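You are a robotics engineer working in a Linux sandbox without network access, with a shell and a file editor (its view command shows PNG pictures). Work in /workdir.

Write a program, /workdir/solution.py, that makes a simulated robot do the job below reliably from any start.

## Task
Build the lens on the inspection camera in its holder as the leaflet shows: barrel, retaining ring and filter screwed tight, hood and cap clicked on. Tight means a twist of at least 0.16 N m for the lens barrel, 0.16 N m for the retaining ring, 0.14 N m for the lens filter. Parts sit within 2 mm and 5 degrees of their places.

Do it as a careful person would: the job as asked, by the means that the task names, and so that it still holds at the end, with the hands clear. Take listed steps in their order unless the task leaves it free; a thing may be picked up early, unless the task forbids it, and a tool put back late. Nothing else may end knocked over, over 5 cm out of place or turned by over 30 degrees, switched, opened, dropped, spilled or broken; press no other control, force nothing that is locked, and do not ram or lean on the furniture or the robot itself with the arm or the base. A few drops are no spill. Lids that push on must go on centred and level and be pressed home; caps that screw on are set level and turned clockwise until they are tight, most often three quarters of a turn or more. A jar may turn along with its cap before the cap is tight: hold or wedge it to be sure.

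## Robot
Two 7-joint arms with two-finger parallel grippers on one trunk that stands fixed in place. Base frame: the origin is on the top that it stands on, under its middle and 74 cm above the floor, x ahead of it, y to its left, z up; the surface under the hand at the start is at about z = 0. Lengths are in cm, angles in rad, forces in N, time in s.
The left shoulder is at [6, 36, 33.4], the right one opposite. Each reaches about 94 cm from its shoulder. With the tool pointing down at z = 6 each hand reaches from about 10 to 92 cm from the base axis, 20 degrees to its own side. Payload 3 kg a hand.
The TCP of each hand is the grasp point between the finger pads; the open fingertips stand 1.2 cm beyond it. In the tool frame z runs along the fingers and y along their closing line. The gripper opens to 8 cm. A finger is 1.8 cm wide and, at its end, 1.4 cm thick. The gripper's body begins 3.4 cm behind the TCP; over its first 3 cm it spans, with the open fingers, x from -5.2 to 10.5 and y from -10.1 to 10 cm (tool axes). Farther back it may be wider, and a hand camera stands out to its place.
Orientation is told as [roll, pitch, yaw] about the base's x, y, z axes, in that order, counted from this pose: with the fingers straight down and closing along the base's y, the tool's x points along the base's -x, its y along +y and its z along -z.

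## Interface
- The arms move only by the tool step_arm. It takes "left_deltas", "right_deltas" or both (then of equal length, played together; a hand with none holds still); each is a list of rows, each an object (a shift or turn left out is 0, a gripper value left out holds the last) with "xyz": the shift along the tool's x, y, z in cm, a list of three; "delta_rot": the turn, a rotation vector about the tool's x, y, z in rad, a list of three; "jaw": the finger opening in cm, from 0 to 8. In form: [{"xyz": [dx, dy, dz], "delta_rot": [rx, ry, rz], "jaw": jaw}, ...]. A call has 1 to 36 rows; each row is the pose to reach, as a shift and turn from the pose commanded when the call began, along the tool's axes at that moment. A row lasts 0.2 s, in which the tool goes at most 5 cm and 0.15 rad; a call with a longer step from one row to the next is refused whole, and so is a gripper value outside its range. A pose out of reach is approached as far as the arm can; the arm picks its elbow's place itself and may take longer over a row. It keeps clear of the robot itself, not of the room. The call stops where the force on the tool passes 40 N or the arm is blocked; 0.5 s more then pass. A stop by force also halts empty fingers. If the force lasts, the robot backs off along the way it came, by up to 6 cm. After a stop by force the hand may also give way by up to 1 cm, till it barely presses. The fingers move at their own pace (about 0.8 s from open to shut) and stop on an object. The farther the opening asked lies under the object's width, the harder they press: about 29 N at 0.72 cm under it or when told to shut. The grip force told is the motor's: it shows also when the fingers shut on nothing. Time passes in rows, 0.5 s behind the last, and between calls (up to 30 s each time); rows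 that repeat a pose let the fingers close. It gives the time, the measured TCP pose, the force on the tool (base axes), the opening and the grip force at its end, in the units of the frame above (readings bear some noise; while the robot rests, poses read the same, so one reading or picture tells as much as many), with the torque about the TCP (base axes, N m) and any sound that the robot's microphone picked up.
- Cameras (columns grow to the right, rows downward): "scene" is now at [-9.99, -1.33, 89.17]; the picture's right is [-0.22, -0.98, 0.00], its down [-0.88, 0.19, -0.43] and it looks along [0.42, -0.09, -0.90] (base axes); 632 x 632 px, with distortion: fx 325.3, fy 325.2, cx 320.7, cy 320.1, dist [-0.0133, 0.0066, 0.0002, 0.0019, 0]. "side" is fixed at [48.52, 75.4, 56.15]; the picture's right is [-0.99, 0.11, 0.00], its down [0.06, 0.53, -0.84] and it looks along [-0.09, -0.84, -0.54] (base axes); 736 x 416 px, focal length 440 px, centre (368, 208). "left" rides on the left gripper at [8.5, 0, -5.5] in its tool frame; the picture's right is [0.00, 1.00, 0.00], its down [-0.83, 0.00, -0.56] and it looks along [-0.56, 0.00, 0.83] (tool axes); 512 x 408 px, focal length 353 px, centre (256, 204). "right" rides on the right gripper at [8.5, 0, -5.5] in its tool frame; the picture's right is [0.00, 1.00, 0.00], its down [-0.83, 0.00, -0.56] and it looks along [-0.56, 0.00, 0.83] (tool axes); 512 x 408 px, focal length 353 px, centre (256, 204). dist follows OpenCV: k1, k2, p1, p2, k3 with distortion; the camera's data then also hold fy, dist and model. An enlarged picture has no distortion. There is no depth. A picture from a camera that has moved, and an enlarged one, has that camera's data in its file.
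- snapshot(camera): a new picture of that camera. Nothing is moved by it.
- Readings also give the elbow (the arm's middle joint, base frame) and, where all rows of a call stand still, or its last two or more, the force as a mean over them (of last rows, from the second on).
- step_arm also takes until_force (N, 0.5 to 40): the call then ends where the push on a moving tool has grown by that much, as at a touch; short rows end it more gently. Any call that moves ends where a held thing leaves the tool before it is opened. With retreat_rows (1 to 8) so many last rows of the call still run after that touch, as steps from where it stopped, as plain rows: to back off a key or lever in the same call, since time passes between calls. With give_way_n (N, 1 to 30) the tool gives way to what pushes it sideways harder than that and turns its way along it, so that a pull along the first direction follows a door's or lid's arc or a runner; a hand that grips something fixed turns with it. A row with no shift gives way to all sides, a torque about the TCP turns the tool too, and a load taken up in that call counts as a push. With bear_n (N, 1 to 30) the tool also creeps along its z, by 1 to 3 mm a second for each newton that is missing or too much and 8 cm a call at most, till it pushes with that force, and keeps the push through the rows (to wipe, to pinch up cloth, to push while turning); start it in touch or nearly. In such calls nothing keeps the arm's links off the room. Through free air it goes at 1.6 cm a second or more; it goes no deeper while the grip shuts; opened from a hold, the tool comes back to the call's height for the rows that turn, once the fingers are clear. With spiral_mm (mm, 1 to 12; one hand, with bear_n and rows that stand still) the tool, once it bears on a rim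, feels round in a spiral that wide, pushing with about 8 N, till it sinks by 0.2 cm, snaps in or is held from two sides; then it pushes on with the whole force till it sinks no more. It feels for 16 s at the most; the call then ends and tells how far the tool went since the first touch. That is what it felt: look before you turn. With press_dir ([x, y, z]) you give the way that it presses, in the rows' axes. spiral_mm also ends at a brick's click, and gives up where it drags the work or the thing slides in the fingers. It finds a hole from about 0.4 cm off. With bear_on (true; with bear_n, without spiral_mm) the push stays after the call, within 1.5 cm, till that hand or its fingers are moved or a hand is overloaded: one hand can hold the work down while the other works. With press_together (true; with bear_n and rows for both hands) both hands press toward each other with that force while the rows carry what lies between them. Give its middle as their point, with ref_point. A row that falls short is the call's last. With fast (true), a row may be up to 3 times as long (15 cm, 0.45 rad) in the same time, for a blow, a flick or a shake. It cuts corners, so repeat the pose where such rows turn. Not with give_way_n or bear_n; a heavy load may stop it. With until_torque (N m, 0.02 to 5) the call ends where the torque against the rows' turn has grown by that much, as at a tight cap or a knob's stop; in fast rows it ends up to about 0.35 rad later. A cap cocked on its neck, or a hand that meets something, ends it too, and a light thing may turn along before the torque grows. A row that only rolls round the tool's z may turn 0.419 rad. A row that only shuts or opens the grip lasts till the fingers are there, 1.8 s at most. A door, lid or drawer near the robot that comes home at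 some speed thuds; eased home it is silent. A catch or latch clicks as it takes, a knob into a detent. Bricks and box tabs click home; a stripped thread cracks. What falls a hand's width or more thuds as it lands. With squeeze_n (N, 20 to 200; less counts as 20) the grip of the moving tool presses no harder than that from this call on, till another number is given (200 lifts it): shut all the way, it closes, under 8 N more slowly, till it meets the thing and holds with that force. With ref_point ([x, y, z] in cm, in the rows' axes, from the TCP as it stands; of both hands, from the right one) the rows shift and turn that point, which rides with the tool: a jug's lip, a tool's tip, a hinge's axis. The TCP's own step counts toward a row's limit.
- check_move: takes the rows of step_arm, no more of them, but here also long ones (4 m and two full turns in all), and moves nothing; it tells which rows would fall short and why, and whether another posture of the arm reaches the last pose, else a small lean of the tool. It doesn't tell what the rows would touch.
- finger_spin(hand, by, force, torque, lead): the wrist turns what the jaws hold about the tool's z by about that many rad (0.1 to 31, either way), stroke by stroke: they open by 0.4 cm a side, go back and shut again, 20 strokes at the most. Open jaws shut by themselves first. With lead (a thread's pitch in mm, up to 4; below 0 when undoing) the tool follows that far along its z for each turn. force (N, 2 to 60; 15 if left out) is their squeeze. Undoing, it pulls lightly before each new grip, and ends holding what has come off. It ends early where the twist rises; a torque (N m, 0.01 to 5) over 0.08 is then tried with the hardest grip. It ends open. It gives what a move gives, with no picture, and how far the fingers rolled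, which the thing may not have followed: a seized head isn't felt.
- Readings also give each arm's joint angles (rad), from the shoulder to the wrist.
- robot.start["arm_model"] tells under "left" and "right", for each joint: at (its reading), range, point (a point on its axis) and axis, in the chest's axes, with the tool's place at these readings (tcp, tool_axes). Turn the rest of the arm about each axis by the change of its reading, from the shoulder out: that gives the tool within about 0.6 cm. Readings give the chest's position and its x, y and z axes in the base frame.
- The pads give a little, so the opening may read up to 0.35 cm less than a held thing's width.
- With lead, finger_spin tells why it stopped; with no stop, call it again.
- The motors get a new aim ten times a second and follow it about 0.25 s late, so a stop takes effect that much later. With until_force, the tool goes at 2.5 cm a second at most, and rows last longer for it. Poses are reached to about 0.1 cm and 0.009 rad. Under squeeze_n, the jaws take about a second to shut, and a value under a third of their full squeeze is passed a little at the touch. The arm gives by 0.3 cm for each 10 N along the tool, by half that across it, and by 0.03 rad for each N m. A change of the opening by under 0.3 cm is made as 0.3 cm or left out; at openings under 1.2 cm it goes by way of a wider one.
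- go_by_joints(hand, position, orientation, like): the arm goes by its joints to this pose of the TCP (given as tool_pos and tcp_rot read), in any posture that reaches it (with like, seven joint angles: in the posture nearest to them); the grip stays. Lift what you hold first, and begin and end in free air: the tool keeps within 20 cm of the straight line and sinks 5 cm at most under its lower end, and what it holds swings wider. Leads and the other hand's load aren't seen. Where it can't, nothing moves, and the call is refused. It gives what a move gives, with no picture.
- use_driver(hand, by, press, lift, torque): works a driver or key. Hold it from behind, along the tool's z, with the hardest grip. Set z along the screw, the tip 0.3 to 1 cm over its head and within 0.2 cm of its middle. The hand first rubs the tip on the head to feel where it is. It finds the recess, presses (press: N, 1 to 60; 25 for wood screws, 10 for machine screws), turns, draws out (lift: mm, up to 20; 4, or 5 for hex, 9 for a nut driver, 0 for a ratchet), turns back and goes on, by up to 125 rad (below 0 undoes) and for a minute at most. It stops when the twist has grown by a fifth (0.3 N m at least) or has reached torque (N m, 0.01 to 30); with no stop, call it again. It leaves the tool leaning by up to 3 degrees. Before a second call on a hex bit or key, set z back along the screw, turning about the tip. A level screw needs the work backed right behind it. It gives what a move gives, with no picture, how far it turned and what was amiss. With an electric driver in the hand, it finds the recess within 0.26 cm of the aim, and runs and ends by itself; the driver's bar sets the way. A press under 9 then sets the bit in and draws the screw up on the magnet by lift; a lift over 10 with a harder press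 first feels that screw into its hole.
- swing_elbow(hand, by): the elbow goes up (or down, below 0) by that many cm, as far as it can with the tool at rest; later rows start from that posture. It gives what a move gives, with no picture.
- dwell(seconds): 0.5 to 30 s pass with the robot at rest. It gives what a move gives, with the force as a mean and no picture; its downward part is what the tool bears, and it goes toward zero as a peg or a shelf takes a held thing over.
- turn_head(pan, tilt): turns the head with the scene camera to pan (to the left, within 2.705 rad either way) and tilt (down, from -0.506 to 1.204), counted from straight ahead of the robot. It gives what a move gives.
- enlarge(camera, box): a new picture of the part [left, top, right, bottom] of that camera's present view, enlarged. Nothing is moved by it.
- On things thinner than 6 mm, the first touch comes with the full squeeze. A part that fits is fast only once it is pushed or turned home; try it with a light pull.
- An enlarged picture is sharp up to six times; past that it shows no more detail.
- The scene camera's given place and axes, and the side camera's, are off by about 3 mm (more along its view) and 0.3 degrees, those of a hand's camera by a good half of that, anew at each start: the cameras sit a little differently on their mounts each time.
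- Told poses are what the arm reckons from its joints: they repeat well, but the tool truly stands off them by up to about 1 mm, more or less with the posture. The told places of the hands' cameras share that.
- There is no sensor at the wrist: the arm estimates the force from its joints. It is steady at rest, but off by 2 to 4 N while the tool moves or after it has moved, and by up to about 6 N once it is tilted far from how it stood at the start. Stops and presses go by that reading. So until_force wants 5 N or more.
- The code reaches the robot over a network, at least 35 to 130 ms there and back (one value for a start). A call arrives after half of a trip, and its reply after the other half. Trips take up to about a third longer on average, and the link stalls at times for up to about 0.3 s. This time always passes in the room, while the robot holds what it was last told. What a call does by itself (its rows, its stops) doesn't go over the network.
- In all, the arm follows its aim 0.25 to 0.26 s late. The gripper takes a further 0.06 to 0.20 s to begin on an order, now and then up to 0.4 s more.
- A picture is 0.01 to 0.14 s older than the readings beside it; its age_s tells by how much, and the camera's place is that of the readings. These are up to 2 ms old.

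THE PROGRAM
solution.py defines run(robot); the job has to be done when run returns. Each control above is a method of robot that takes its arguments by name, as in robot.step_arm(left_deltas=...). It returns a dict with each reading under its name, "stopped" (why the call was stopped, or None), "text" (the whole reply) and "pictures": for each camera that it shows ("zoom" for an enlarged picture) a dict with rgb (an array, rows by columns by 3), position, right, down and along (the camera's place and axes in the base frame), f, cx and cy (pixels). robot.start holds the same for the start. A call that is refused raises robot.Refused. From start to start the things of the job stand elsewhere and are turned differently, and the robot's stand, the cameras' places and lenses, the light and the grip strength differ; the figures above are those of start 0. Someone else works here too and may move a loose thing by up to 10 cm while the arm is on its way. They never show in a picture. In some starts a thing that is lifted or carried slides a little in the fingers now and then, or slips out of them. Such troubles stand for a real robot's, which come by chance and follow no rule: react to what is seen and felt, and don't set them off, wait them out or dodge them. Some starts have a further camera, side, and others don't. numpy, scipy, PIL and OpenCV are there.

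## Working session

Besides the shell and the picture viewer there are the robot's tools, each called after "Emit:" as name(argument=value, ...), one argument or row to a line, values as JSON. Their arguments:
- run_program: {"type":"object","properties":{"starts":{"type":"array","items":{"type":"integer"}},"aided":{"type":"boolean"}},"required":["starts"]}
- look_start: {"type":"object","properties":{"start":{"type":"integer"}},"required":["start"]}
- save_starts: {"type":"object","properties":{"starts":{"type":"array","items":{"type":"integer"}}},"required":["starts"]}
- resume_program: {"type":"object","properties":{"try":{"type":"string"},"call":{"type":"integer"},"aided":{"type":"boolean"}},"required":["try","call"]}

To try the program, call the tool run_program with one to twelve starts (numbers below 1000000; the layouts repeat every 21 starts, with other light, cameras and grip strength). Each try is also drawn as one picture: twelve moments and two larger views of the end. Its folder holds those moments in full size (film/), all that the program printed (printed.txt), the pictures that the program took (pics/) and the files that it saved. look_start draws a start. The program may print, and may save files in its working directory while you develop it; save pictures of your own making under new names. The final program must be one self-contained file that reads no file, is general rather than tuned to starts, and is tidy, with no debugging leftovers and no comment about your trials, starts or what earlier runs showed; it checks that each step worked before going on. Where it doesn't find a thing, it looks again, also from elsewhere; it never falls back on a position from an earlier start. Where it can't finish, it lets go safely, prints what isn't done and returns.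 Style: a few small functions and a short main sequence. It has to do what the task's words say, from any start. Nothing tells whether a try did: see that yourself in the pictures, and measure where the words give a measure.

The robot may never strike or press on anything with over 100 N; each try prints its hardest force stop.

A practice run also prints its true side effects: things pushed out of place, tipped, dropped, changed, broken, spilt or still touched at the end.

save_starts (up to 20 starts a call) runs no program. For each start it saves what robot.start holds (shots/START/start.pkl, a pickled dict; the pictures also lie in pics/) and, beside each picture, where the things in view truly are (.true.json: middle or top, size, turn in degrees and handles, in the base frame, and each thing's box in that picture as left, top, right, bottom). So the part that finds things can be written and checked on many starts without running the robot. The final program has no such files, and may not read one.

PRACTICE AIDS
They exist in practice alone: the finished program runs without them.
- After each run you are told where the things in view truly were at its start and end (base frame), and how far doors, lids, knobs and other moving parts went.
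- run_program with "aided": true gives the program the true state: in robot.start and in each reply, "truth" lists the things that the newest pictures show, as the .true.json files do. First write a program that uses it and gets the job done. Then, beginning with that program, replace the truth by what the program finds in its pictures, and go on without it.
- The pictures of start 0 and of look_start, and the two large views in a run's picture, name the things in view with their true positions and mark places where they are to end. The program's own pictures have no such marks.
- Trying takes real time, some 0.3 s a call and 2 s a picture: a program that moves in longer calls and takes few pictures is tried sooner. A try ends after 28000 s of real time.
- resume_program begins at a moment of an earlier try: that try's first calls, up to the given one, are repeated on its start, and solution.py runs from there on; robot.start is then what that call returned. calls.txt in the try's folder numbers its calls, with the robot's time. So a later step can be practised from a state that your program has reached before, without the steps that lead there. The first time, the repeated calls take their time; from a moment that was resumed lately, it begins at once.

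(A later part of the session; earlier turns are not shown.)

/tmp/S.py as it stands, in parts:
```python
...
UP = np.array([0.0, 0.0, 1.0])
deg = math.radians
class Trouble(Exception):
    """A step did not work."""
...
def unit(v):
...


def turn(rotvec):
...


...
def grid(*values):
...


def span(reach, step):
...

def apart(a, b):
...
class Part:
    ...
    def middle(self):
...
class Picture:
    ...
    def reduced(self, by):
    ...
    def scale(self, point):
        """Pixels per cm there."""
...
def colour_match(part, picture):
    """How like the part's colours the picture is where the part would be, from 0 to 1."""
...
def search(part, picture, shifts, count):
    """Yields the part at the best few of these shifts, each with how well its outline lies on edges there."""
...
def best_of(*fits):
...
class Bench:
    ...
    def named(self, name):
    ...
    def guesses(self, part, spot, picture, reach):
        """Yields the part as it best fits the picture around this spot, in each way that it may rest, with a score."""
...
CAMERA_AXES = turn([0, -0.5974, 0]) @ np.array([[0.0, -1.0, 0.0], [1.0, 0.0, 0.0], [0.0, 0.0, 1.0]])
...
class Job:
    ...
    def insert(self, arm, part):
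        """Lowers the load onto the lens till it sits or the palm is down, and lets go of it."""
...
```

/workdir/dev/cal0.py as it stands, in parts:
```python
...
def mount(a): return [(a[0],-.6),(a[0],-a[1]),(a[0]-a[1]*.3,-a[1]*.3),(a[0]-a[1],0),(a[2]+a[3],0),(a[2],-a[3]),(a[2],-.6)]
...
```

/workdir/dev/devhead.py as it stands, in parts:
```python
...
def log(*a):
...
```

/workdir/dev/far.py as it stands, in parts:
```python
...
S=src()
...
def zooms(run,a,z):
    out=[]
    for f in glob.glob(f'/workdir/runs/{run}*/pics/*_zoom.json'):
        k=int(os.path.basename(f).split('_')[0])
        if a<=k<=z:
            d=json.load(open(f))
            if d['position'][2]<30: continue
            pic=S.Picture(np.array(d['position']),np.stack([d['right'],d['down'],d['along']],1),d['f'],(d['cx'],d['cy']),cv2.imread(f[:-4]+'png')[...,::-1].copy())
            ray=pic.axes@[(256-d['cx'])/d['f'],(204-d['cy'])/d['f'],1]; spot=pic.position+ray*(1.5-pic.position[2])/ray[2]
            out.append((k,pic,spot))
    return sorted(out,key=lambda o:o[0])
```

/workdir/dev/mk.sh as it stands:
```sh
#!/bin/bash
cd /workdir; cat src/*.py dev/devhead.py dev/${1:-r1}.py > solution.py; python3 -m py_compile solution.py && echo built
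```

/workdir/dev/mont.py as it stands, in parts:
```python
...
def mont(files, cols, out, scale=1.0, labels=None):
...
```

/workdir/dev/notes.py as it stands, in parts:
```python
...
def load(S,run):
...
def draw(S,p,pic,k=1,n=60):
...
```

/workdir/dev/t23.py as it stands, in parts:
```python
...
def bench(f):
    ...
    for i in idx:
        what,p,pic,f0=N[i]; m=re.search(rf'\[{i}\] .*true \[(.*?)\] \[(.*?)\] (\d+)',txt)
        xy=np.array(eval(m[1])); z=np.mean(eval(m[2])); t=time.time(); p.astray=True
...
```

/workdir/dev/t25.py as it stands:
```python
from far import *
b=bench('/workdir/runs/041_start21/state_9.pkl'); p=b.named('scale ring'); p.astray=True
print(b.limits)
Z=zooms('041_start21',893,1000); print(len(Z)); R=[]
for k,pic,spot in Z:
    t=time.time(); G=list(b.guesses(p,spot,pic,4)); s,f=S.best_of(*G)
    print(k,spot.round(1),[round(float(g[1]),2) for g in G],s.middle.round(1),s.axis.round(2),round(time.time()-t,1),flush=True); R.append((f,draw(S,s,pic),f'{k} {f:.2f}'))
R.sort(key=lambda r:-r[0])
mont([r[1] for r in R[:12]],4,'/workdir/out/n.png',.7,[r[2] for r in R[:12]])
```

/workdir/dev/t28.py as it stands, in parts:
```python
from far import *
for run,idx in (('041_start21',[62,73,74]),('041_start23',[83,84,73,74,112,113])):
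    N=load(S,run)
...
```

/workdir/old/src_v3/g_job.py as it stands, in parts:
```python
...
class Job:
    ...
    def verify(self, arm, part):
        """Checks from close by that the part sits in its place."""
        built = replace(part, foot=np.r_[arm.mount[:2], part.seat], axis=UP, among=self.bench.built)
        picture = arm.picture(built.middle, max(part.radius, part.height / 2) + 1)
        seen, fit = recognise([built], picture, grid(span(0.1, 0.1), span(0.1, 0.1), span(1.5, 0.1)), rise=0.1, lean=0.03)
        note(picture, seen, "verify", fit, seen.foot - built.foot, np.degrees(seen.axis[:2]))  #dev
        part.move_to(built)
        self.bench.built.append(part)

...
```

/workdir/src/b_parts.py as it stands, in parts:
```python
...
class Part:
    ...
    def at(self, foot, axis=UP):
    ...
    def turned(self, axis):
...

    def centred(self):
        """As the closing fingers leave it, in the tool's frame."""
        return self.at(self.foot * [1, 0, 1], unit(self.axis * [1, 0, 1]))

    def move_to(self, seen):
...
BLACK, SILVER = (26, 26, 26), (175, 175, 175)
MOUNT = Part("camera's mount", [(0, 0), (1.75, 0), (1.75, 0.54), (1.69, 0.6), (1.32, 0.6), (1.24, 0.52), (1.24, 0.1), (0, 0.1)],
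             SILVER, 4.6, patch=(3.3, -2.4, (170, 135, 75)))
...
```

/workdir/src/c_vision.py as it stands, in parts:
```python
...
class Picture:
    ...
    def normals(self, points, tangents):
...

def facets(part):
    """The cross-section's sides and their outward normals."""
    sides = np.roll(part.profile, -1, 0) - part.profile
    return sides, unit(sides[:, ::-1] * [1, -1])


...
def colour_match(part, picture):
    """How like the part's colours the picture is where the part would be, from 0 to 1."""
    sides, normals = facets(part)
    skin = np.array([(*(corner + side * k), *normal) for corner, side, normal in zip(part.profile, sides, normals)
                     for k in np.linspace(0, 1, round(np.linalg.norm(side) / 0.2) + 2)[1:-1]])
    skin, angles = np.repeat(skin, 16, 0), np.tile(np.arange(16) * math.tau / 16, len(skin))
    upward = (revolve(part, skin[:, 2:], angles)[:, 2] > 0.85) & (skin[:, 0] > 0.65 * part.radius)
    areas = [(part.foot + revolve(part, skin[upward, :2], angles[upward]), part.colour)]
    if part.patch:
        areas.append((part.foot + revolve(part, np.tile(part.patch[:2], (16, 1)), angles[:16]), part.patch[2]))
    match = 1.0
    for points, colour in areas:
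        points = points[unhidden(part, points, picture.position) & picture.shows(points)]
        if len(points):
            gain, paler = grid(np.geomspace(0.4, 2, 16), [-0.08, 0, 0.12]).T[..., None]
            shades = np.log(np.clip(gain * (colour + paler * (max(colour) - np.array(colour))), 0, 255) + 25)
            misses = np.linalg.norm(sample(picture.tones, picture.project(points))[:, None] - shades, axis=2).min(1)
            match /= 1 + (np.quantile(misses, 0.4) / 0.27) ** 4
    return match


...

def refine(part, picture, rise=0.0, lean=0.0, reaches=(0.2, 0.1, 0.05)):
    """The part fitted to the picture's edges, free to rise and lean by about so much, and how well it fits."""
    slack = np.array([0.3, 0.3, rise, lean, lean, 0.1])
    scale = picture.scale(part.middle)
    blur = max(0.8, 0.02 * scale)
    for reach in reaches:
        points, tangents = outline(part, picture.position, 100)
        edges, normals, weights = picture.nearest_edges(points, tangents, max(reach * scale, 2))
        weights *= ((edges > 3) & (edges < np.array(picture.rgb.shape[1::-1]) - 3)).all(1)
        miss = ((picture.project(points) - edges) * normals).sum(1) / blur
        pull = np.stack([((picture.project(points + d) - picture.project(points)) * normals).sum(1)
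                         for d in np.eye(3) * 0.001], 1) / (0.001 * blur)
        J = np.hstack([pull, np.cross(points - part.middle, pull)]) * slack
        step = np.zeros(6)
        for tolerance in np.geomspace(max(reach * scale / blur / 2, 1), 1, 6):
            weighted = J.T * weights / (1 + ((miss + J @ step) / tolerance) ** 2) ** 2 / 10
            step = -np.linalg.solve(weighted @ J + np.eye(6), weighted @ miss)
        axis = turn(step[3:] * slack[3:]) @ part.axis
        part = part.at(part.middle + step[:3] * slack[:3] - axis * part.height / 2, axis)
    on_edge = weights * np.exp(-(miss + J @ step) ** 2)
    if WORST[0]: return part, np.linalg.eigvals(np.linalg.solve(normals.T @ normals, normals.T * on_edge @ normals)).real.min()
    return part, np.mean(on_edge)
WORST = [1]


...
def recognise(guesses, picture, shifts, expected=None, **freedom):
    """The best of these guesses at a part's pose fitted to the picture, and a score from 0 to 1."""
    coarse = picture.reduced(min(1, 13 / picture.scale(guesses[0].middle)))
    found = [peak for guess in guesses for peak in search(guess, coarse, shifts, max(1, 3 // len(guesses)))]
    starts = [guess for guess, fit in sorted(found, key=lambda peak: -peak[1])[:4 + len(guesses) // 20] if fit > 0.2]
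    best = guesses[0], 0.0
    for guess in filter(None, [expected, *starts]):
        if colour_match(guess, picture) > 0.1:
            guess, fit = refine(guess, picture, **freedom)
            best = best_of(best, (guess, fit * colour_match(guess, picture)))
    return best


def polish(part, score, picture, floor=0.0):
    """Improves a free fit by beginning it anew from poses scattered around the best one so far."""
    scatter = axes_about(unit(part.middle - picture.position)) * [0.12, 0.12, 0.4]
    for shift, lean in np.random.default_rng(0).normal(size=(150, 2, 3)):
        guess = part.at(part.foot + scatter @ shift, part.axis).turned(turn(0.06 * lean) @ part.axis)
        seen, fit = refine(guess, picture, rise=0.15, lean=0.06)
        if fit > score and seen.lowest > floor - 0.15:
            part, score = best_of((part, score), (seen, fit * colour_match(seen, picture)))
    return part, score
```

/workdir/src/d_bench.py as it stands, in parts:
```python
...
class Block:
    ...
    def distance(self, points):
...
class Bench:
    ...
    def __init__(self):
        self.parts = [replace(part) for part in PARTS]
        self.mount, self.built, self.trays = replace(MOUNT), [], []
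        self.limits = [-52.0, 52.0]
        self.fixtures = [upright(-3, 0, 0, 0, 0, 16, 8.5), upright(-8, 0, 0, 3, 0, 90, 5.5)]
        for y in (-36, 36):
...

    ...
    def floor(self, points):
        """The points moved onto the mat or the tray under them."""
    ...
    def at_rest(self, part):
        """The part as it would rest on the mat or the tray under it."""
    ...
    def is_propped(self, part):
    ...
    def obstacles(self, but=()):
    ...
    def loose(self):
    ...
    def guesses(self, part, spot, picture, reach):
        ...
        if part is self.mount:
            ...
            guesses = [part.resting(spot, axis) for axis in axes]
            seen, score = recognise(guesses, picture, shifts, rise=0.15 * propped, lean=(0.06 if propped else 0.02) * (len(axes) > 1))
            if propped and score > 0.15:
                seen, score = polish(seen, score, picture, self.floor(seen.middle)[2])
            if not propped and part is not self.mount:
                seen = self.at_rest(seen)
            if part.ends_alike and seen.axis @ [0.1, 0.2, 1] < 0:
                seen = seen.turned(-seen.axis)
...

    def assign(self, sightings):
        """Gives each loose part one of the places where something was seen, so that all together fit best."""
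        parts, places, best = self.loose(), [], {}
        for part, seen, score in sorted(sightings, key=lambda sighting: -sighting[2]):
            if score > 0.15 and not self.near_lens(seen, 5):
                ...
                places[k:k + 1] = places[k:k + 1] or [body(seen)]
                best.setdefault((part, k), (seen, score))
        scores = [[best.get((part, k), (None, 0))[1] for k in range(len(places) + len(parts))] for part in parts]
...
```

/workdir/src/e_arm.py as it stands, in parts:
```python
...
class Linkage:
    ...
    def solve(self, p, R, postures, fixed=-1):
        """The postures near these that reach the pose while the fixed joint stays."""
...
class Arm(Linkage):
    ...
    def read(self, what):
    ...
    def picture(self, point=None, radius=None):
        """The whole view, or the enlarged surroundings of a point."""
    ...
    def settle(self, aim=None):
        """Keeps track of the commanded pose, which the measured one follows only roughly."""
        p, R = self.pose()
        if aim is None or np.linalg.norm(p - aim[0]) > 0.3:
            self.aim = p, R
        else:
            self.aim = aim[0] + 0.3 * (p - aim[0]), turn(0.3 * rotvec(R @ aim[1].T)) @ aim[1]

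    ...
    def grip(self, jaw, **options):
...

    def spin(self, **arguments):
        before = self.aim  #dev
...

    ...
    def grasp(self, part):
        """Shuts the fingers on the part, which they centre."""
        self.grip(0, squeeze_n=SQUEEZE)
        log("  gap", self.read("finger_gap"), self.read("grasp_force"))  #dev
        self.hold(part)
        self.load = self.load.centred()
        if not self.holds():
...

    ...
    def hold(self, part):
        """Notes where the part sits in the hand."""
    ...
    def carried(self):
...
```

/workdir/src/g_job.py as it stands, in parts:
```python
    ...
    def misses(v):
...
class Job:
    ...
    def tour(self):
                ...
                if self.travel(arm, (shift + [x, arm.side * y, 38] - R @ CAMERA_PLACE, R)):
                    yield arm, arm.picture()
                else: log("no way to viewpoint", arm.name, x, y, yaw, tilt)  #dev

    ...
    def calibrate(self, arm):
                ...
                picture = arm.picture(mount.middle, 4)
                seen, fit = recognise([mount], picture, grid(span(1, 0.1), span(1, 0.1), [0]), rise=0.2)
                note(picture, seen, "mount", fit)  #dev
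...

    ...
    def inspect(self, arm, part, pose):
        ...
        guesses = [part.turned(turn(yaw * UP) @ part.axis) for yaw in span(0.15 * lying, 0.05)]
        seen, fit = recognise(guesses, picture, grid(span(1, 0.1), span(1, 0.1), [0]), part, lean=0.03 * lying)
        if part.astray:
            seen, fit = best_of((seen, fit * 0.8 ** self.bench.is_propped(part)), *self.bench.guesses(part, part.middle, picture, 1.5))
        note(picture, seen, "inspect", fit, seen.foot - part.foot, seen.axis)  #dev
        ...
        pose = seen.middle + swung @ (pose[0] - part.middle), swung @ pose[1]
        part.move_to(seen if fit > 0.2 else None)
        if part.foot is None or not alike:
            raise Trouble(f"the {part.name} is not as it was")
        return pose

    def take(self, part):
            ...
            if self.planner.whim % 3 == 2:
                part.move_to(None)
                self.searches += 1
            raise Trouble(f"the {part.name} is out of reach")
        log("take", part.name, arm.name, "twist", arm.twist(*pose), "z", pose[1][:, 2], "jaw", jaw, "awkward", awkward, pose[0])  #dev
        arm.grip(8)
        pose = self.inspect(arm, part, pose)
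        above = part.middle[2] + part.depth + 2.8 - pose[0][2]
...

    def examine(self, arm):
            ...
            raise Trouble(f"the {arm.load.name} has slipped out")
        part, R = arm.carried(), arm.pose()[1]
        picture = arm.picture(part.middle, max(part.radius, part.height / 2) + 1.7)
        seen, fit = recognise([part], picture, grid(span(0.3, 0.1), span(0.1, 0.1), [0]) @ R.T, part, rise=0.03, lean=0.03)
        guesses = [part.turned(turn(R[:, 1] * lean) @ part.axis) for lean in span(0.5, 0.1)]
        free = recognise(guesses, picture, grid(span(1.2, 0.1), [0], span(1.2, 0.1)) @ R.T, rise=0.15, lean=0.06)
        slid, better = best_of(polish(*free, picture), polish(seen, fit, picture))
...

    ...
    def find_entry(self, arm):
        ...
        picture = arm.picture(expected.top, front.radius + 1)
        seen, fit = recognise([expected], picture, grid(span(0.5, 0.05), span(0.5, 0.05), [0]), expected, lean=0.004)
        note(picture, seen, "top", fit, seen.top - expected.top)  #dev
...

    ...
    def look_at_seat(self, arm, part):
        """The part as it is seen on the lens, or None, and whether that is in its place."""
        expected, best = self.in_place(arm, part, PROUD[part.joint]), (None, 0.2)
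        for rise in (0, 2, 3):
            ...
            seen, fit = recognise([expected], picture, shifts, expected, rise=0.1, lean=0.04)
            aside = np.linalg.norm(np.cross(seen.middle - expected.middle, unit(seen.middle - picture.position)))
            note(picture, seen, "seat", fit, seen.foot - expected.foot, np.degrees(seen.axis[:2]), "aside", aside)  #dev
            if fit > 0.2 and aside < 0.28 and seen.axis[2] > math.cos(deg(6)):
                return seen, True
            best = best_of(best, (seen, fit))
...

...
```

```bash
cd /workdir && python3 - <<'E'
def sub(f,a,b):
    s=open(f).read(); assert s.count(a)==1,(f,a,s.count(a)); open(f,'w').write(s.replace(a,b))
c='src/c_vision.py'
sub(c,'''    on_edge = weights * np.exp(-(miss + J @ step) ** 2)
    if WORST[0]: return part, np.linalg.eigvals(np.linalg.solve(normals.T @ normals, normals.T * on_edge @ normals)).real.min()
    return part, np.mean(on_edge)
WORST = [1]
''','''    wanted, found = (normals.T * share @ normals for share in (0.25 + 0.75 * inside, weights * np.exp(-(miss + J @ step) ** 2)))
    return part, np.linalg.eigvals(np.linalg.solve(wanted + 1e-6 * np.eye(2), found)).real.min()
''')
sub(c,'''        weights *= ((edges > 3) & (edges < np.array(picture.rgb.shape[1::-1]) - 3)).all(1)
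''','''        inside = ((edges > 3) & (edges < np.array(picture.rgb.shape[1::-1]) - 3)).all(1)
        weights *= inside
''')
sub(c,'''def refine(part, picture, rise=0.0, lean=0.0, reaches=(0.2, 0.1, 0.05)):
    """The part fitted to the picture's edges, free to rise and lean by about so much, and how well it fits."""''',
'''def refine(part, picture, rise=0.03, lean=0.01):
    """The part fitted to the picture's edges, free to rise and lean by about so much, and the share of its
    outline that lies on edges, counted in the direction in which that is least."""''')
sub(c,'for reach in reaches:','for reach in (0.2, 0.1, 0.05):')
sub(c,'grid(np.geomspace(0.4, 2, 16), [-0.08, 0, 0.12])','grid(np.geomspace(0.1 if colour == BLACK else 0.4, 2, 16), [-0.08, 0, 0.12])')
b='src/b_parts.py'
sub(b,'''    def centred(self):''','''    def swung(self, by, pivot):
        return self.at(pivot + turn(by) @ (self.foot - pivot), turn(by) @ self.axis)

    def centred(self):''')
e='src/e_arm.py'
sub(e,'''        """Shuts the fingers on the part, which they centre."""''','''        """Shuts the fingers on the part, which they swivel on the bench and centre."""''')
sub(e,'''        self.hold(part)
        self.load = self.load.centred()''','''        p, R = self.pose()
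        lever = np.cross(part.axis, UP) @ R[:, 1]
        self.hold(part.swung(UP * (part.axis @ R[:, 1]) * lever / (lever ** 2 + 0.05), p))
        self.load = self.load.centred()''')
d='src/d_bench.py'
sub(d,'''            seen, score = recognise(guesses, picture, shifts, rise=0.15 * propped, lean=(0.06 if propped else 0.02) * (len(axes) > 1))
            if propped and score > 0.15:
                seen, score = polish(seen, score, picture, self.floor(seen.middle)[2])
            if not propped and part is not self.mount:
                seen = self.at_rest(seen)
''','''            seen, score = recognise(guesses, picture, shifts, **LOOSELY if propped else {})
            if propped and score > 0.15:
                seen, score = polish(seen, score, picture, self.floor(seen.middle)[2])
                prop = min(block.distance(seen.middle) for block in self.obstacles([part]))
                score *= 1 if prop < max(part.radius, part.height / 2) + 0.3 else 0.5
            elif part is not self.mount:
                seen = self.at_rest(seen)
''')
sub(c,'refine(guess, picture, rise=0.15, lean=0.06)','refine(guess, picture, **LOOSELY)')
sub(c,'''def facets(part):''','''LOOSELY = dict(rise=0.15, lean=0.06)         # the freedom of a fit where the part need not rest flat


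def facets(part):''')
sub(d,'''        self.mount, self.built, self.trays = replace(MOUNT), [], []
''','''        self.mount, self.built, self.trays = replace(MOUNT), [], []
        self.misses = []                    # parts as they were sought in vain
''')
sub(d,'''    def assign(self, sightings):
        """Gives each loose part one of the places where something was seen, so that all together fit best."""
        parts, places, best = self.loose(), [], {}
''','''    def lose(self, part):
        self.misses.append(replace(part))
        part.move_to(None)

    def trust(self, seen):
        return 0.5 ** sum(miss.name == seen.name and apart(miss.middle, seen.middle) < 3 for miss in self.misses)

    def assign(self, sightings):
        """Gives each loose part one of the places where something was seen, so that all together fit best."""
        parts, places, best = self.loose(), [], {}
''')
sub(d,"best.setdefault((part, k), (seen, score))","best.setdefault((part, k), (seen, score * self.trust(seen)))")
g='src/g_job.py'
sub(g,'''                    yield arm, arm.picture()
''','''                    arm.open()
                    yield arm, arm.picture()
''')
sub(g,'''        arm.grip(8)
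        pose = self.inspect''','''        arm.open()
        pose = self.inspect''')
sub(e,'''    def spin(self''','''    def open(self):
        if self.read("finger_gap") < 7.8:
            self.grip(8)

    def spin(self''')
sub(g,'''part, lean=0.03 * lying)
        if part.astray:
''','''part, lean=0.01 + 0.02 * lying)
        if not self.bench.is_propped(part):
            seen = self.bench.at_rest(seen)
        if part.astray:
''')
sub(g,'''        part.move_to(seen if fit > 0.2 else None)
        if part.foot is None or not alike:
            raise Trouble(f"the {part.name} is not as it was")
''','''        if fit < 0.28:
            self.bench.lose(part)
            raise Trouble(f"the {part.name} is not where it was")
        part.move_to(seen)
        if not alike:
            raise Trouble(f"the {part.name} lies otherwise than it seemed")
''')
sub(g,'''                part.move_to(None)
                self.searches += 1''','''                self.bench.lose(part)
                self.searches += 1''')
sub(g,"part, R = arm.carried(), arm.pose()[1]","part, (p, R) = arm.carried(), arm.pose()")
sub(g,"guesses = [part.turned(turn(R[:, 1] * lean) @ part.axis) for lean in span(0.5, 0.1)]","guesses = [part.swung(R[:, 1] * lean, p) for lean in span(0.5, 0.1)]")
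sub(g,"@ R.T, rise=0.15, lean=0.06)","@ R.T, **LOOSELY)")
sub(g,"@ R.T, part, rise=0.03, lean=0.03)","@ R.T, part, lean=0.03)")
sub(g,"expected, lean=0.004)","expected, rise=0, lean=0.004)")
sub(g,"[0]), rise=0.2)","[0]), rise=0.2, lean=0)")
E
python3 dev/t25.py; (python3 dev/t23.py 0 1 > out/a.txt &  python3 dev/t23.py 1 3 > out/b.txt; wait); cat out/a.txt out/b.txt
```

```text
[-72.65  46.15]
20
968 [ 40.9 -22.6   1.5] [0.0, 0.0, 0.0, 0.46] [ 38.7 -23.3   4.6] [-0.57  0.58  0.58] 4.5
969 [41.  -4.5  1.5] [0.0, 0.0, 0.0, 0.25] [40.3 -3.4  3.8] [ 0.79 -0.05  0.61] 4.6
970 [36.5  5.   1.5] [0.0, 0.0, 0.0, 0.0] [36.5  5.   1.4] [0. 0. 1.] 3.8
974 [ 31.3 -14.2   1.5] [0.03, 0.22, 0.03, 0.04] [ 30.4 -16.4   2.3] [-0.01  1.   -0.  ] 4.1
975 [ 31.5 -12.6   1.5] [0.03, 0.2, 0.03, 0.04] [ 30.2 -16.5   2.3] [0. 1. 0.] 3.8
976 [ 25.6 -20.8   1.5] [0.0, 0.11, 0.0, 0.31] [ 29.9 -16.6   3.3] [-0.    0.98 -0.17] 4.4
977 [40.9 -4.5  1.5] [0.0, 0.0, 0.0, 0.18] [42.1 -2.6  2.3] [0.91 0.28 0.31] 4.3
978 [25.6 -4.   1.5] [0.1, 0.05, 0.09, 0.18] [24.9 -5.6  2.5] [0.21 0.93 0.3 ] 4.5
982 [ 17.9 -22.2   1.5] [0.0, 0.25, 0.0, 0.0] [ 17.7 -22.1   2.3] [ 0.64  0.76 -0.  ] 3.4
983 [ 22.7 -20.4   1.5] [0.2, 0.06, 0.18, 0.32] [ 18.1 -21.6   2.2] [0.33 0.73 0.6 ] 4.3
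984 [23.2 -4.1  1.5] [0.02, 0.04, 0.02, 0.16] [27.4 -5.8  2.9] [-0.27  0.94  0.21] 4.2
985 [8.7 0.2 1.5] [0.0, 0.0, 0.0, 0.0] [8.7 0.2 0.6] [0. 0. 1.] 4.3
989 [ 28.5 -17.1   1.5] [0.0, 0.21, 0.0, 0.37] [ 29.2 -18.3   3.4] [0.   0.92 0.4 ] 4.2
990 [ 23.  -51.4   1.5] [0.0, 0.0, 0.0, 0.19] [ 25.3 -52.5   3.2] [-0.03 -0.67  0.74] 4.1
991 [ 34.6 -35.9   1.5] [0.05, 0.24, 0.05, 0.16] [ 35.8 -37.8   3.1] [-0.01  1.    0.  ] 4.2
993 [ 34.6 -31.8   1.5] [0.03, 0.23, 0.03, 0.11] [ 35.8 -29.9   3.1] [-0.02  1.    0.  ] 4.3
997 [ 49.2 -39.1   1.5] [0.0, 0.33, 0.0, 0.0] [ 51.8 -38.1   2.3] [ 0.07  1.   -0.  ] 3.2
998 [ 40.9 -52.3   1.5] [0.0, 0.14, 0.0, 0.2] [ 38.7 -52.8   2.6] [ 0.01 -0.65  0.76] 4.2
999 [ 31.3 -48.    1.5] [0.37, 0.0, 0.36, 0.19] [ 31.8 -47.5   1.4] [0. 0. 1.] 4.5
1000 [ 25.5 -49.4   1.5] [0.0, 0.0, 0.0, 0.29] [ 25.4 -51.9   3.3] [-0.02 -0.82  0.58] 4.3
040 18 rear lens cell [0.38, 0.0, 0.65, 0.28] [0.03 0.05 0.  ] 180 true 180  1.9
040 19 rear lens cell [0.17, 0.0, 0.67, 0.17] [0.07 0.01 0.  ] 180 true 180  1.9
040 22 rear lens cell [0.24, 0.71, 0.22, 0.32] [ 0.06  0.12 -0.  ] 90 true 90  1.9
040 23 rear lens cell [0.0, 0.8, 0.03, 0.32] [ 0.06  0.1  -0.  ] 90 true 90  1.8
040 26 rear lens cell [0.71, 0.17, 0.35, 0.19] [0.04 0.07 0.  ] 0 true 0  1.8
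040 27 rear lens cell [0.65, 0.24, 0.32, 0.27] [0.03 0.1  0.  ] 0 true 0  1.9
040 31 short spacer [0.06, 0.54, 0.06, 0.25] [ 0.04 -0.01 -0.  ] 90 true 90  2.2
040 32 short spacer [0.08, 0.46, 0.1, 0.21] [ 0.03 -0.07 -0.  ] 90 true 90  2.3
040 35 short spacer [0.58, 0.28, 0.37, 0.22] [0.   0.05 0.  ] 0 true 0  2.3
040 36 short spacer [0.61, 0.32, 0.4, 0.25] [0.01 0.07 0.  ] 0 true 0  2.3
040 50 third lens cell [0.23, 0.28, 0.23, 0.61] [ 0.06  0.03 -0.17] 56 true 57  1.8
040 51 third lens cell [0.36, 0.15, 0.28, 0.62] [0.06 0.05 0.01] 57 true 57  1.8
040 54 third lens cell [0.65, 0.0, 0.32, 0.22] [0.06 0.05 0.  ] 0 true 0  1.8
040 55 third lens cell [0.56, 0.0, 0.3, 0.19] [ 0.01 -0.02  0.  ] 0 true 0  1.8
040 58 third lens cell [0.12, 0.7, 0.0, 0.31] [ 0.04 -0.02 -0.  ] 90 true 90  2.0
040 59 third lens cell [0.15, 0.59, 0.07, 0.26] [ 0.06 -0.07 -0.  ] 90 true 90  1.9
040 62 third lens cell [0.43, 0.33, 0.57, 0.15] [ 0.02 -0.03  0.  ] 180 true 180  1.9
040 63 third lens cell [0.26, 0.32, 0.62, 0.27] [ 0.01 -0.01  0.  ] 180 true 180  2.0
040 16 retaining ring [0.53, 0.07, 0.26, 0.18] [ 0.03 -0.02  0.  ] 0 true 0  3.0
040 17 retaining ring [0.5, 0.09, 0.13, 0.22] [-0.01 -0.01  0.  ] 0 true 0  3.2
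040 45 aperture stop [0.64, 0.46, 0.45, 0.22] [-0.03  0.14  0.  ] 0 true 0  2.2
040 67 long spacer [0.62, 0.28, 0.29, 0.23] [0.05 0.06 0.  ] 0 true 0  2.3
039 12 lens filter [0.17, 0.02, 0.21, 0.27] [ 0.03 -0.02  0.  ] 27 true 26  2.0
039 13 lens filter [0.0, 0.34, 0.16, 0.27] [0.52 1.01 0.74] 90 true 26 WRONG 2.0
039 14 lens filter [0.0, 0.0, 0.0, 0.28] [0.06 0.12 0.  ] 25 true 26  1.9
039 19 lens filter [0.13, 0.14, 0.11, 0.24] [-0.02 -0.02 -0.  ] 29 true 28  2.0
039 20 lens filter [0.07, 0.13, 0.06, 0.29] [ 0.04  0.1  -0.06] 28 true 28  2.0
039 21 lens filter [0.24, 0.07, 0.08, 0.28] [ 0.05 -0.03 -0.04] 27 true 28  2.0
039 0 lens filter [0.63, 0.18, 0.27, 0.27] [ 0.06 -0.06  0.  ] 0 true 0  2.0
039 1 lens filter [0.69, 0.21, 0.26, 0.28] [-0.02 -0.    0.  ] 0 true 0  2.0
038 22 lens barrel [0.0, 0.39, 0.0, 0.3] [ 0.01 -0.06 -0.01] 93 true 93  2.8
038 25 lens barrel [0.16, 0.57, 0.0, 0.25] [-0.04  0.07  0.04] 93 true 93  2.8
038 26 lens barrel [0.0, 0.61, 0.0, 0.24] [0.   0.06 0.04] 93 true 93  2.8
038 29 lens barrel [0.0, 0.43, 0.0, 0.16] [0.02 0.02 0.09] 93 true 92  2.8
038 33 lens barrel [0.61, 0.0, 0.0, 0.0] [ 0.08  0.06 -0.  ] 0 true 0  0.7
038 38 iris ring [0.77, 0.03, 0.55, 0.26] [ 0.05 -0.05  0.  ] 0 true 0  2.1
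038 39 iris ring [0.52, 0.05, 0.42, 0.12] [-0.03 -0.04  0.  ] 0 true 0  2.2
038 43 scale ring [0.86, 0.2, 0.82, 0.16] [0.03 0.02 0.  ] 0 true 0  1.9
038 48 focus ring [0.68, 0.29, 0.64, 0.29] [0.02 0.08 0.  ] 0 true 0  2.4
038 53 retaining ring [0.5, 0.06, 0.21, 0.21] [0.06 0.01 0.  ] 0 true 0  3.2
038 54 retaining ring [0.5, 0.07, 0.24, 0.14] [0.04 0.06 0.  ] 0 true 0  3.7
```

```bash
cd /workdir && grep -E "\[(12|13)\] " runs/039*/log.txt runs/039*/printed.txt 2>/dev/null | cut -c1-250; cat > dev/t29.py <<'E'
from far import *
b=bench('/workdir/runs/039_start22/state_end.pkl'); N=load(S,'039'); p=N[14][1]
print(b.mount.foot,[(round(float(o.distance(p.middle)),1),o.middle.round(0)) for o in b.obstacles([b.named(p.name)]) if o.distance(p.middle)<5])
b=bench('/workdir/runs/041_start21/state_9.pkl'); p=b.named('scale ring'); p.astray=True
(k,pic,spot),=zooms('041_start21',999,999)
s,f=next(b.guesses(p,spot,pic,4)); print(s.foot,f,S.refine(s,pic)[1],S.colour_match(s,pic))
R=[S.refine(s.at(s.foot+d),pic) for d in S.grid(S.span(.3,.1),S.span(.3,.1),[0])]
q,f=S.best_of(*R); print(q.foot,f,S.colour_match(q,pic), sorted(round(r[1],2) for r in R))
w,p2,pic2,_=load(S,'041_start21')[62]
R=[S.refine(p2.at(p2.foot+d),pic2) for d in S.grid(S.span(.3,.1),S.span(.3,.1),[0])]
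q2,f=S.best_of(*R); print(q2.foot-p2.foot,f, sorted(round(r[1],2) for r in R))
mont([draw(S,s,pic,3)[400:900,500:1050],draw(S,q,pic,3)[400:900,500:1050]],2,'/workdir/out/n.png',1)
E
python3 dev/t29.py
```

```text
runs/039_start22/log.txt:  [12] inspect lens filter 0.09 [0.63 0.97 0.  ] | true [30.7, -15.3] [0.5, 4.4] 26 seen [ 30.63 -15.03] 0.8
runs/039_start22/log.txt:  [13] inspect lens filter 0.43 [-0.07 -0.1   0.05] | true [30.7, -15.3] [0.5, 4.4] 26 seen [ 30.58 -15.42] 1.36
[30.82  7.28  4.6 ] []
[ 31.82 -47.54   0.8 ] 0.3728421988330796 0.3684314409358888 0.9947505124717324
[ 31.77 -47.43   0.8 ] 0.385056828368979 0.9934005252647522 [np.float64(0.1), np.float64(0.15), np.float64(0.16), np.float64(0.17), np.float64(0.17), np.float64(0.17), np.float64(0.19), np.float64(0.19), np.float64(0.19), np.float64(0.2), np.float64(0.2), np.float64(0.2), np.float64(0.2), np.float64(0.21), np.float64(0.22), np.float64(0.22), np.float64(0.22), np.float64(0.22), np.float64(0.23), np.float64(0.23), np.float64(0.24), np.float64(0.25), np.float64(0.25), np.float64(0.25), np.float64(0.25), np.float64(0.27), np.float64(0.28), np.float64(0.28), np.float64(0.28), np.float64(0.28), np.float64(0.29), np.float64(0.29), np.float64(0.29), np.float64(0.3), np.float64(0.3), np.float64(0.31), np.float64(0.31), np.float64(0.31), np.float64(0.31), np.float64(0.32), np.float64(0.32), np.float64(0.32), np.float64(0.33), np.float64(0.37), np.float64(0.37), np.float64(0.37), np.float64(0.37), np.float64(0.38), np.float64(0.39)]
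[-0.1   0.28  0.01] 0.710052710674167 [np.float64(0.16), np.float64(0.17), np.float64(0.18), np.float64(0.18), np.float64(0.2), np.float64(0.2), np.float64(0.2), np.float64(0.22), np.float64(0.22), np.float64(0.22), np.float64(0.22), np.float64(0.22), np.float64(0.24), np.float64(0.24), np.float64(0.24), np.float64(0.24), np.float64(0.24), np.float64(0.24), np.float64(0.25), np.float64(0.25), np.float64(0.25), np.float64(0.25), np.float64(0.25), np.float64(0.26), np.float64(0.26), np.float64(0.26), np.float64(0.26), np.float64(0.26), np.float64(0.27), np.float64(0.29), np.float64(0.29), np.float64(0.3), np.float64(0.3), np.float64(0.3), np.float64(0.3), np.float64(0.31), np.float64(0.31), np.float64(0.32), np.float64(0.32), np.float64(0.32), np.float64(0.33), np.float64(0.33), np.float64(0.34), np.float64(0.36), np.float64(0.71), np.float64(0.71), np.float64(0.71), np.float64(0.71), np.float64(0.71)]
```

View /workdir/out/n.png

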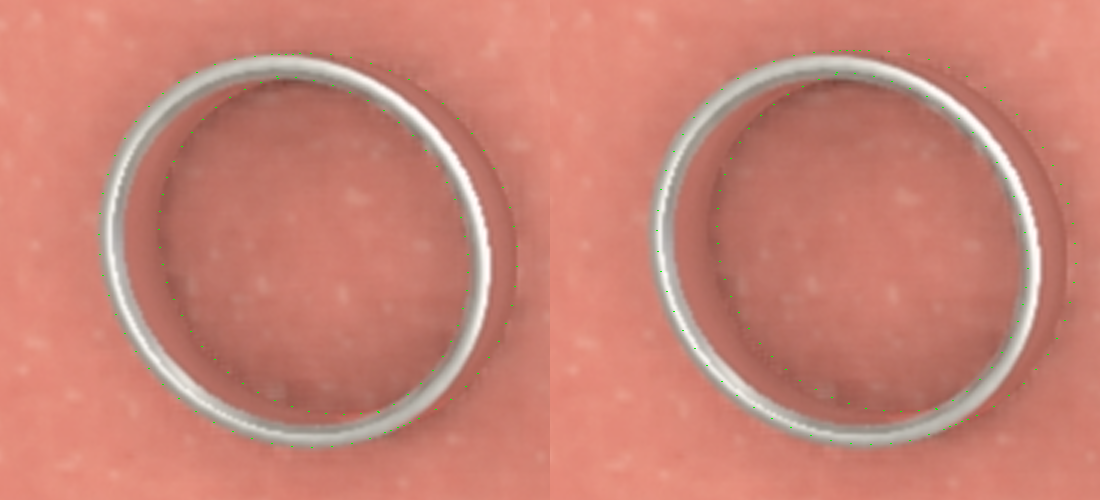

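```bash
cd /workdir && python3 dev/notes.py 039 12 13 14; python3 - <<'E'
import sys; sys.path.insert(0,'dev')
from far import *
b=bench('/workdir/runs/039_start22/state_end.pkl')
print([(p.name,p.foot) for p in b.loose()],[(t.middle,t.half) for t in b.trays])
E
```

```text
[('lens filter', None), ('lens hood', array([ 37.66, -10.35,   0.8 ])), ('dust cap', array([27.29, 38.98,  0.8 ]))] [(array([32.09, 31.21,  0.  ]), (np.float64(10.370959246151667), np.float64(16.481074389179053), 1.7)), (array([ 32.01, -17.14,   0.  ]), (np.float64(10.362903248891218), np.float64(17.359896478126633), 1.7))]
```

View /workdir/out/n.png

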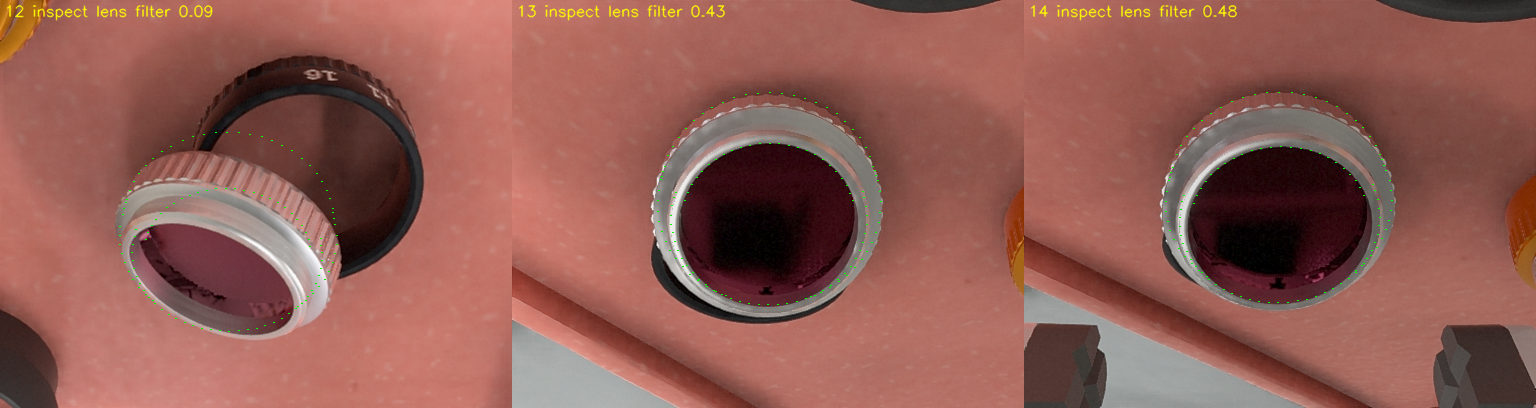

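```bash
cd /workdir && sed -i 's/+ 0.3 else 0.5$/+ 0.3 else 0.65/' src/d_bench.py && cat > dev/t30.py <<'E'
from far import *
rng=np.random.default_rng(0); import collections
C=collections.Counter()
for run in sys.argv[1:]:
    for i,(what,p,pic,f0) in enumerate(load(S,run)):
        if what!='inspect' or p.axis[2]<.999 or f0<.3: continue
        for rep in range(2):
            g=p.at(p.foot+rng.uniform(-.4,.4,3)*[1,1,0]); shifts=S.grid(S.span(1,.1),S.span(1,.1),[0])
            coarse=pic.reduced(min(1,13/pic.scale(g.middle)))
            F=[S.refine(q,pic)[1] for q,_ in S.search(g,coarse,shifts,12)]
            k=int(np.argmax(np.array(F)>.85*max(F))); C[k]+=1
            if k>1: print(run,i,p.name,k,np.round(F,2))
print(sorted(C.items()))
E
python3 dev/t30.py 041_start21 041_start23 > out/a.txt & python3 dev/t30.py 038 040 > out/b.txt; wait; cat out/a.txt out/b.txt
```

```text
041_start21 62 iris ring 2 [0.26 0.28 0.71 0.31 0.71 0.28 0.28 0.24 0.27 0.19 0.29 0.28]
041_start21 62 iris ring 3 [0.33 0.27 0.25 0.71 0.33 0.28 0.26 0.31 0.29 0.23 0.24 0.2 ]
041_start23 18 short spacer 2 [0.48 0.47 0.58 0.25 0.27 0.29 0.32 0.3  0.28 0.26 0.24 0.25]
[(0, 122), (1, 5), (2, 2), (3, 1)]
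038 67 lens filter 3 [0.31 0.29 0.16 0.39 0.29 0.26 0.18 0.21 0.31 0.21 0.22 0.27]
040 63 third lens cell 2 [0.24 0.23 0.29 0.27 0.24 0.3  0.26 0.27 0.24 0.24 0.25 0.25]
[(0, 131), (1, 1), (2, 1), (3, 1)]
```

```bash
cd /workdir && python3 - <<'E'
def sub(f,a,b):
    s=open(f).read(); assert s.count(a)==1,(f,a,s.count(a)); open(f,'w').write(s.replace(a,b))
sub('src/c_vision.py','max(1, 3 // len(guesses))','max(1, 6 // len(guesses))')
sub('src/c_vision.py','[:4 + len(guesses) // 20]','[:6 + len(guesses) // 25]')
E
cat > dev/t31.py <<'E'
from far import *
for run in sys.argv[2:]:
    f=glob.glob(f'/workdir/runs/{run}*')[0]; txt=open(f+'/log.txt' if os.path.exists(f+'/log.txt') else f+'/printed.txt').read()
    for i,(what,part,picture,f0) in enumerate(load(S,run)):
        if what!=sys.argv[1]: continue
        m=re.search(rf'\[{i}\] .*true \[(.*?)\] \[(.*?)\] (\d+)',txt)
        if not m: continue
        true=np.array([*eval(m[1]),np.mean(eval(m[2]))]); tilt=lambda s:round(np.degrees(np.arccos(np.clip(s.axis[2],-1,1))))
        grid,span,recognise,polish,best_of=S.grid,S.span,S.recognise,S.polish,S.best_of
        if what=='held':
            R=picture.axes@S.CAMERA_AXES.T; p=picture.position-R@S.CAMERA_PLACE
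            seen, fit = recognise([part], picture, grid(span(0.3, 0.1), span(0.1, 0.1), [0]) @ R.T, part, lean=0.03)
            guesses = [part.swung(R[:, 1] * lean, p) for lean in span(0.5, 0.1)]
            free = recognise(guesses, picture, grid(span(1.2, 0.1), [0], span(1.2, 0.1)) @ R.T, **S.LOOSELY)
            slid, better = best_of(polish(*free, picture), polish(seen, fit, picture))
            s=slid if better>1.25*fit else seen
            if abs(s.middle-true).max()>.15 or abs(tilt(s)-int(m[3]))>2 or fit<.4 or better>1.25*fit: print(run,i,part.name,round(fit,2),round(better,2),(s.middle-true).round(2),tilt(s),m[3],flush=True)
        else:
            e=S.replace(part,foot=np.r_[true[:2],part.seat+{'set':0,'screw':.3,'click':.15}[part.joint]],axis=S.UP,patch=None)
            s,fit=recognise([e],picture,grid(span(0.3, 0.1), span(0.3, 0.1), np.arange(0, 1.5, 0.1)),e,rise=.1,lean=.04)
            print(run,i,part.name,round(fit,2),(s.middle-e.middle).round(2),tilt(s),flush=True)
E
(python3 dev/t31.py held 041_start21 041_start23; python3 dev/t31.py seat 041_start21 041_start23 038 040) > out/a.txt & python3 dev/t31.py held 038 040 > out/b.txt; wait; cat out/a.txt out/b.txt
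```

```text
041_start21 55 lens barrel 0.54 0.56 [ 0.04  0.04 -0.19] 92 92
041_start23 19 short spacer 0.7 0.74 [ 0.01  0.13 -0.12] 3 0
041_start23 46 long spacer 0.53 0.6 [-0.18  0.04  0.08] 0 0
041_start23 61 lens barrel 0.22 0.53 [ 0.03  0.1  -0.02] 92 92
041_start23 62 lens barrel 0.24 0.28 [-0.09 -0.37  1.44] 179 141
041_start23 63 lens barrel 0.33 0.54 [-0.16 -0.07 -0.15] 159 157
041_start23 64 lens barrel 0.31 0.53 [ 0.14  0.06 -0.09] 77 76
041_start23 65 lens barrel 0.32 0.53 [ 0.12  0.03 -0.11] 77 76
041_start23 66 lens barrel 0.33 0.49 [-0.01  0.03  0.01] 76 76
041_start23 67 lens barrel 0.31 0.51 [0.06 0.05 0.02] 77 76
041_start23 72 lens barrel 0.72 0.72 [-0.03  0.08 -0.16] 0 0
041_start23 114 dust cap 0.36 0.59 [-0.02  0.1   0.  ] 0 0
041_start21 20 rear lens cell 0.81 [-0.09  0.06  0.04] 0
041_start21 25 short spacer 0.67 [-0.05 -0.08  0.06] 1
041_start21 30 second lens cell 0.75 [-0.01 -0.08  0.03] 1
041_start21 35 aperture stop 0.71 [-0.04  0.03 -0.03] 0
041_start21 40 third lens cell 0.76 [-0.13  0.04  0.04] 0
041_start21 47 long spacer 0.75 [-0.03  0.1   0.02] 0
041_start21 52 front lens cell 0.79 [-0.01 -0.01 -0.05] 0
041_start21 61 lens barrel 0.66 [ 0.01  0.02 -0.05] 0
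041_start21 70 iris ring 0.65 [-0.03 -0.05 -0.  ] 1
041_start21 71 iris ring 0.63 [-0.03 -0.03 -0.02] 2
041_start21 72 iris ring 0.67 [-0.02 -0.03 -0.04] 2
041_start23 16 rear lens cell 0.79 [-0.04  0.07  0.  ] 0
041_start23 25 short spacer 0.59 [-0.04  0.04 -0.03] 0
041_start23 30 second lens cell 0.71 [ 0.01 -0.    0.02] 0
041_start23 35 aperture stop 0.7 [ 0.03 -0.04 -0.03] 1
041_start23 40 third lens cell 0.75 [-0.02  0.03 -0.03] 1
041_start23 52 long spacer 0.62 [-0.09  0.03  0.02] 0
041_start23 53 long spacer 0.69 [-0.13 -0.01  0.02] 1
041_start23 58 front lens cell 0.71 [-0.01  0.05 -0.04] 0
041_start23 77 lens barrel 0.7 [-0.03 -0.03 -0.02] 0
041_start23 82 iris ring 0.62 [-0.07 -0.03  0.03] 1
041_start23 87 scale ring 0.44 [ 0.01 -0.03  0.07] 2
041_start23 92 focus ring 0.79 [-0.1  -0.01  0.08] 0
041_start23 97 retaining ring 0.55 [-0.04 -0.   -0.01] 0
041_start23 102 lens filter 0.71 [-0.02  0.03 -0.08] 1
041_start23 107 lens hood 0.76 [-0.01  0.04 -0.04] 0
041_start23 116 dust cap 0.85 [-0.03 -0.    0.  ] 0
038 6 aperture stop 0.67 [ 0.04 -0.01 -0.01] 1
038 11 third lens cell 0.74 [-0.04  0.15  0.17] 1
038 16 long spacer 0.61 [0.02 0.03 0.05] 1
038 21 front lens cell 0.7 [-0.07 -0.02  0.02] 1
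038 37 lens barrel 0.72 [ 0.04  0.13 -0.03] 0
038 42 iris ring 0.7 [ 0.08 -0.02  0.06] 1
038 47 scale ring 0.7 [-0.01  0.05  0.06] 1
038 52 focus ring 0.6 [0.04 0.04 0.01] 2
038 59 retaining ring 0.6 [0.02 0.1  0.01] 1
040 30 rear lens cell 0.79 [ 0.11 -0.01 -0.02] 0
040 39 short spacer 0.51 [0.02 0.11 0.09] 1
040 44 second lens cell 0.8 [-0.02 -0.01  0.03] 0
040 49 aperture stop 0.7 [-0.03  0.08  0.01] 0
040 66 third lens cell 0.62 [0.02 0.09 0.06] 1
038 24 lens barrel 0.19 0.37 [-0.45 -0.61 -0.35] 111 112
038 27 lens barrel 0.32 0.48 [-0.04 -0.04 -0.19] 95 92
038 28 lens barrel 0.48 0.49 [ 0.18  0.14 -0.17] 92 90
038 32 lens barrel 0.61 0.61 [ 0.1   0.19 -0.01] 0 1
038 62 lens filter 0.21 0.64 [ 0.09 -0.08 -0.11] 3 0
040 14 lens filter 0.47 0.57 [ 0.01  0.04 -0.02] 179 0
040 20 rear lens cell 0.46 0.6 [ 0.61 -0.05 -0.17] 178 179
040 21 rear lens cell 0.57 0.77 [ 0.02 -0.03 -0.05] 91 92
040 33 short spacer 0.43 0.58 [0.04 0.07 0.02] 89 90
040 52 third lens cell 0.43 0.47 [-0.18 -0.07  0.93] 111 57
040 53 third lens cell 0.18 0.49 [ 0.25 -0.01 -0.24] 134 86
040 56 third lens cell 0.39 0.45 [-0.27 -0.36 -0.  ] 179 1
040 57 third lens cell 0.39 0.54 [0.14 0.5  0.02] 90 90
040 60 third lens cell 0.37 0.52 [ 0.09  0.26 -0.06] 81 90
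040 61 third lens cell 0.54 0.58 [-0.05  0.01 -0.27] 21 154
040 64 third lens cell 0.44 0.62 [ 0.    0.06 -0.35] 1 180
```

```bash
cd /workdir && python3 - <<'E'
def sub(f,a,b):
    s=open(f).read(); assert s.count(a)==1,(f,a,s.count(a)); open(f,'w').write(s.replace(a,b))
g='src/g_job.py'
sub(g,'''            aside = np.linalg.norm(np.cross(seen.middle - expected.middle, unit(seen.middle - picture.position)))
''','')
sub(g,''', np.degrees(seen.axis[:2]), "aside", aside)''',''', np.degrees(seen.axis[:2]))''')
sub(g,'''            if fit > 0.2 and aside < 0.28 and seen.axis[2] > math.cos(deg(6)):
''','''            off = seen.middle - expected.middle
            if fit > 0.28 and off[2] < 0.25 and np.linalg.norm(off) < 0.55 and seen.axis[2] > math.cos(deg(6)):
''')
sub(g,"PROUD[part.joint]), (None, 0.2)","PROUD[part.joint]), (None, 0.28)")
E
dev/mk.sh r1
```

```text
built
```

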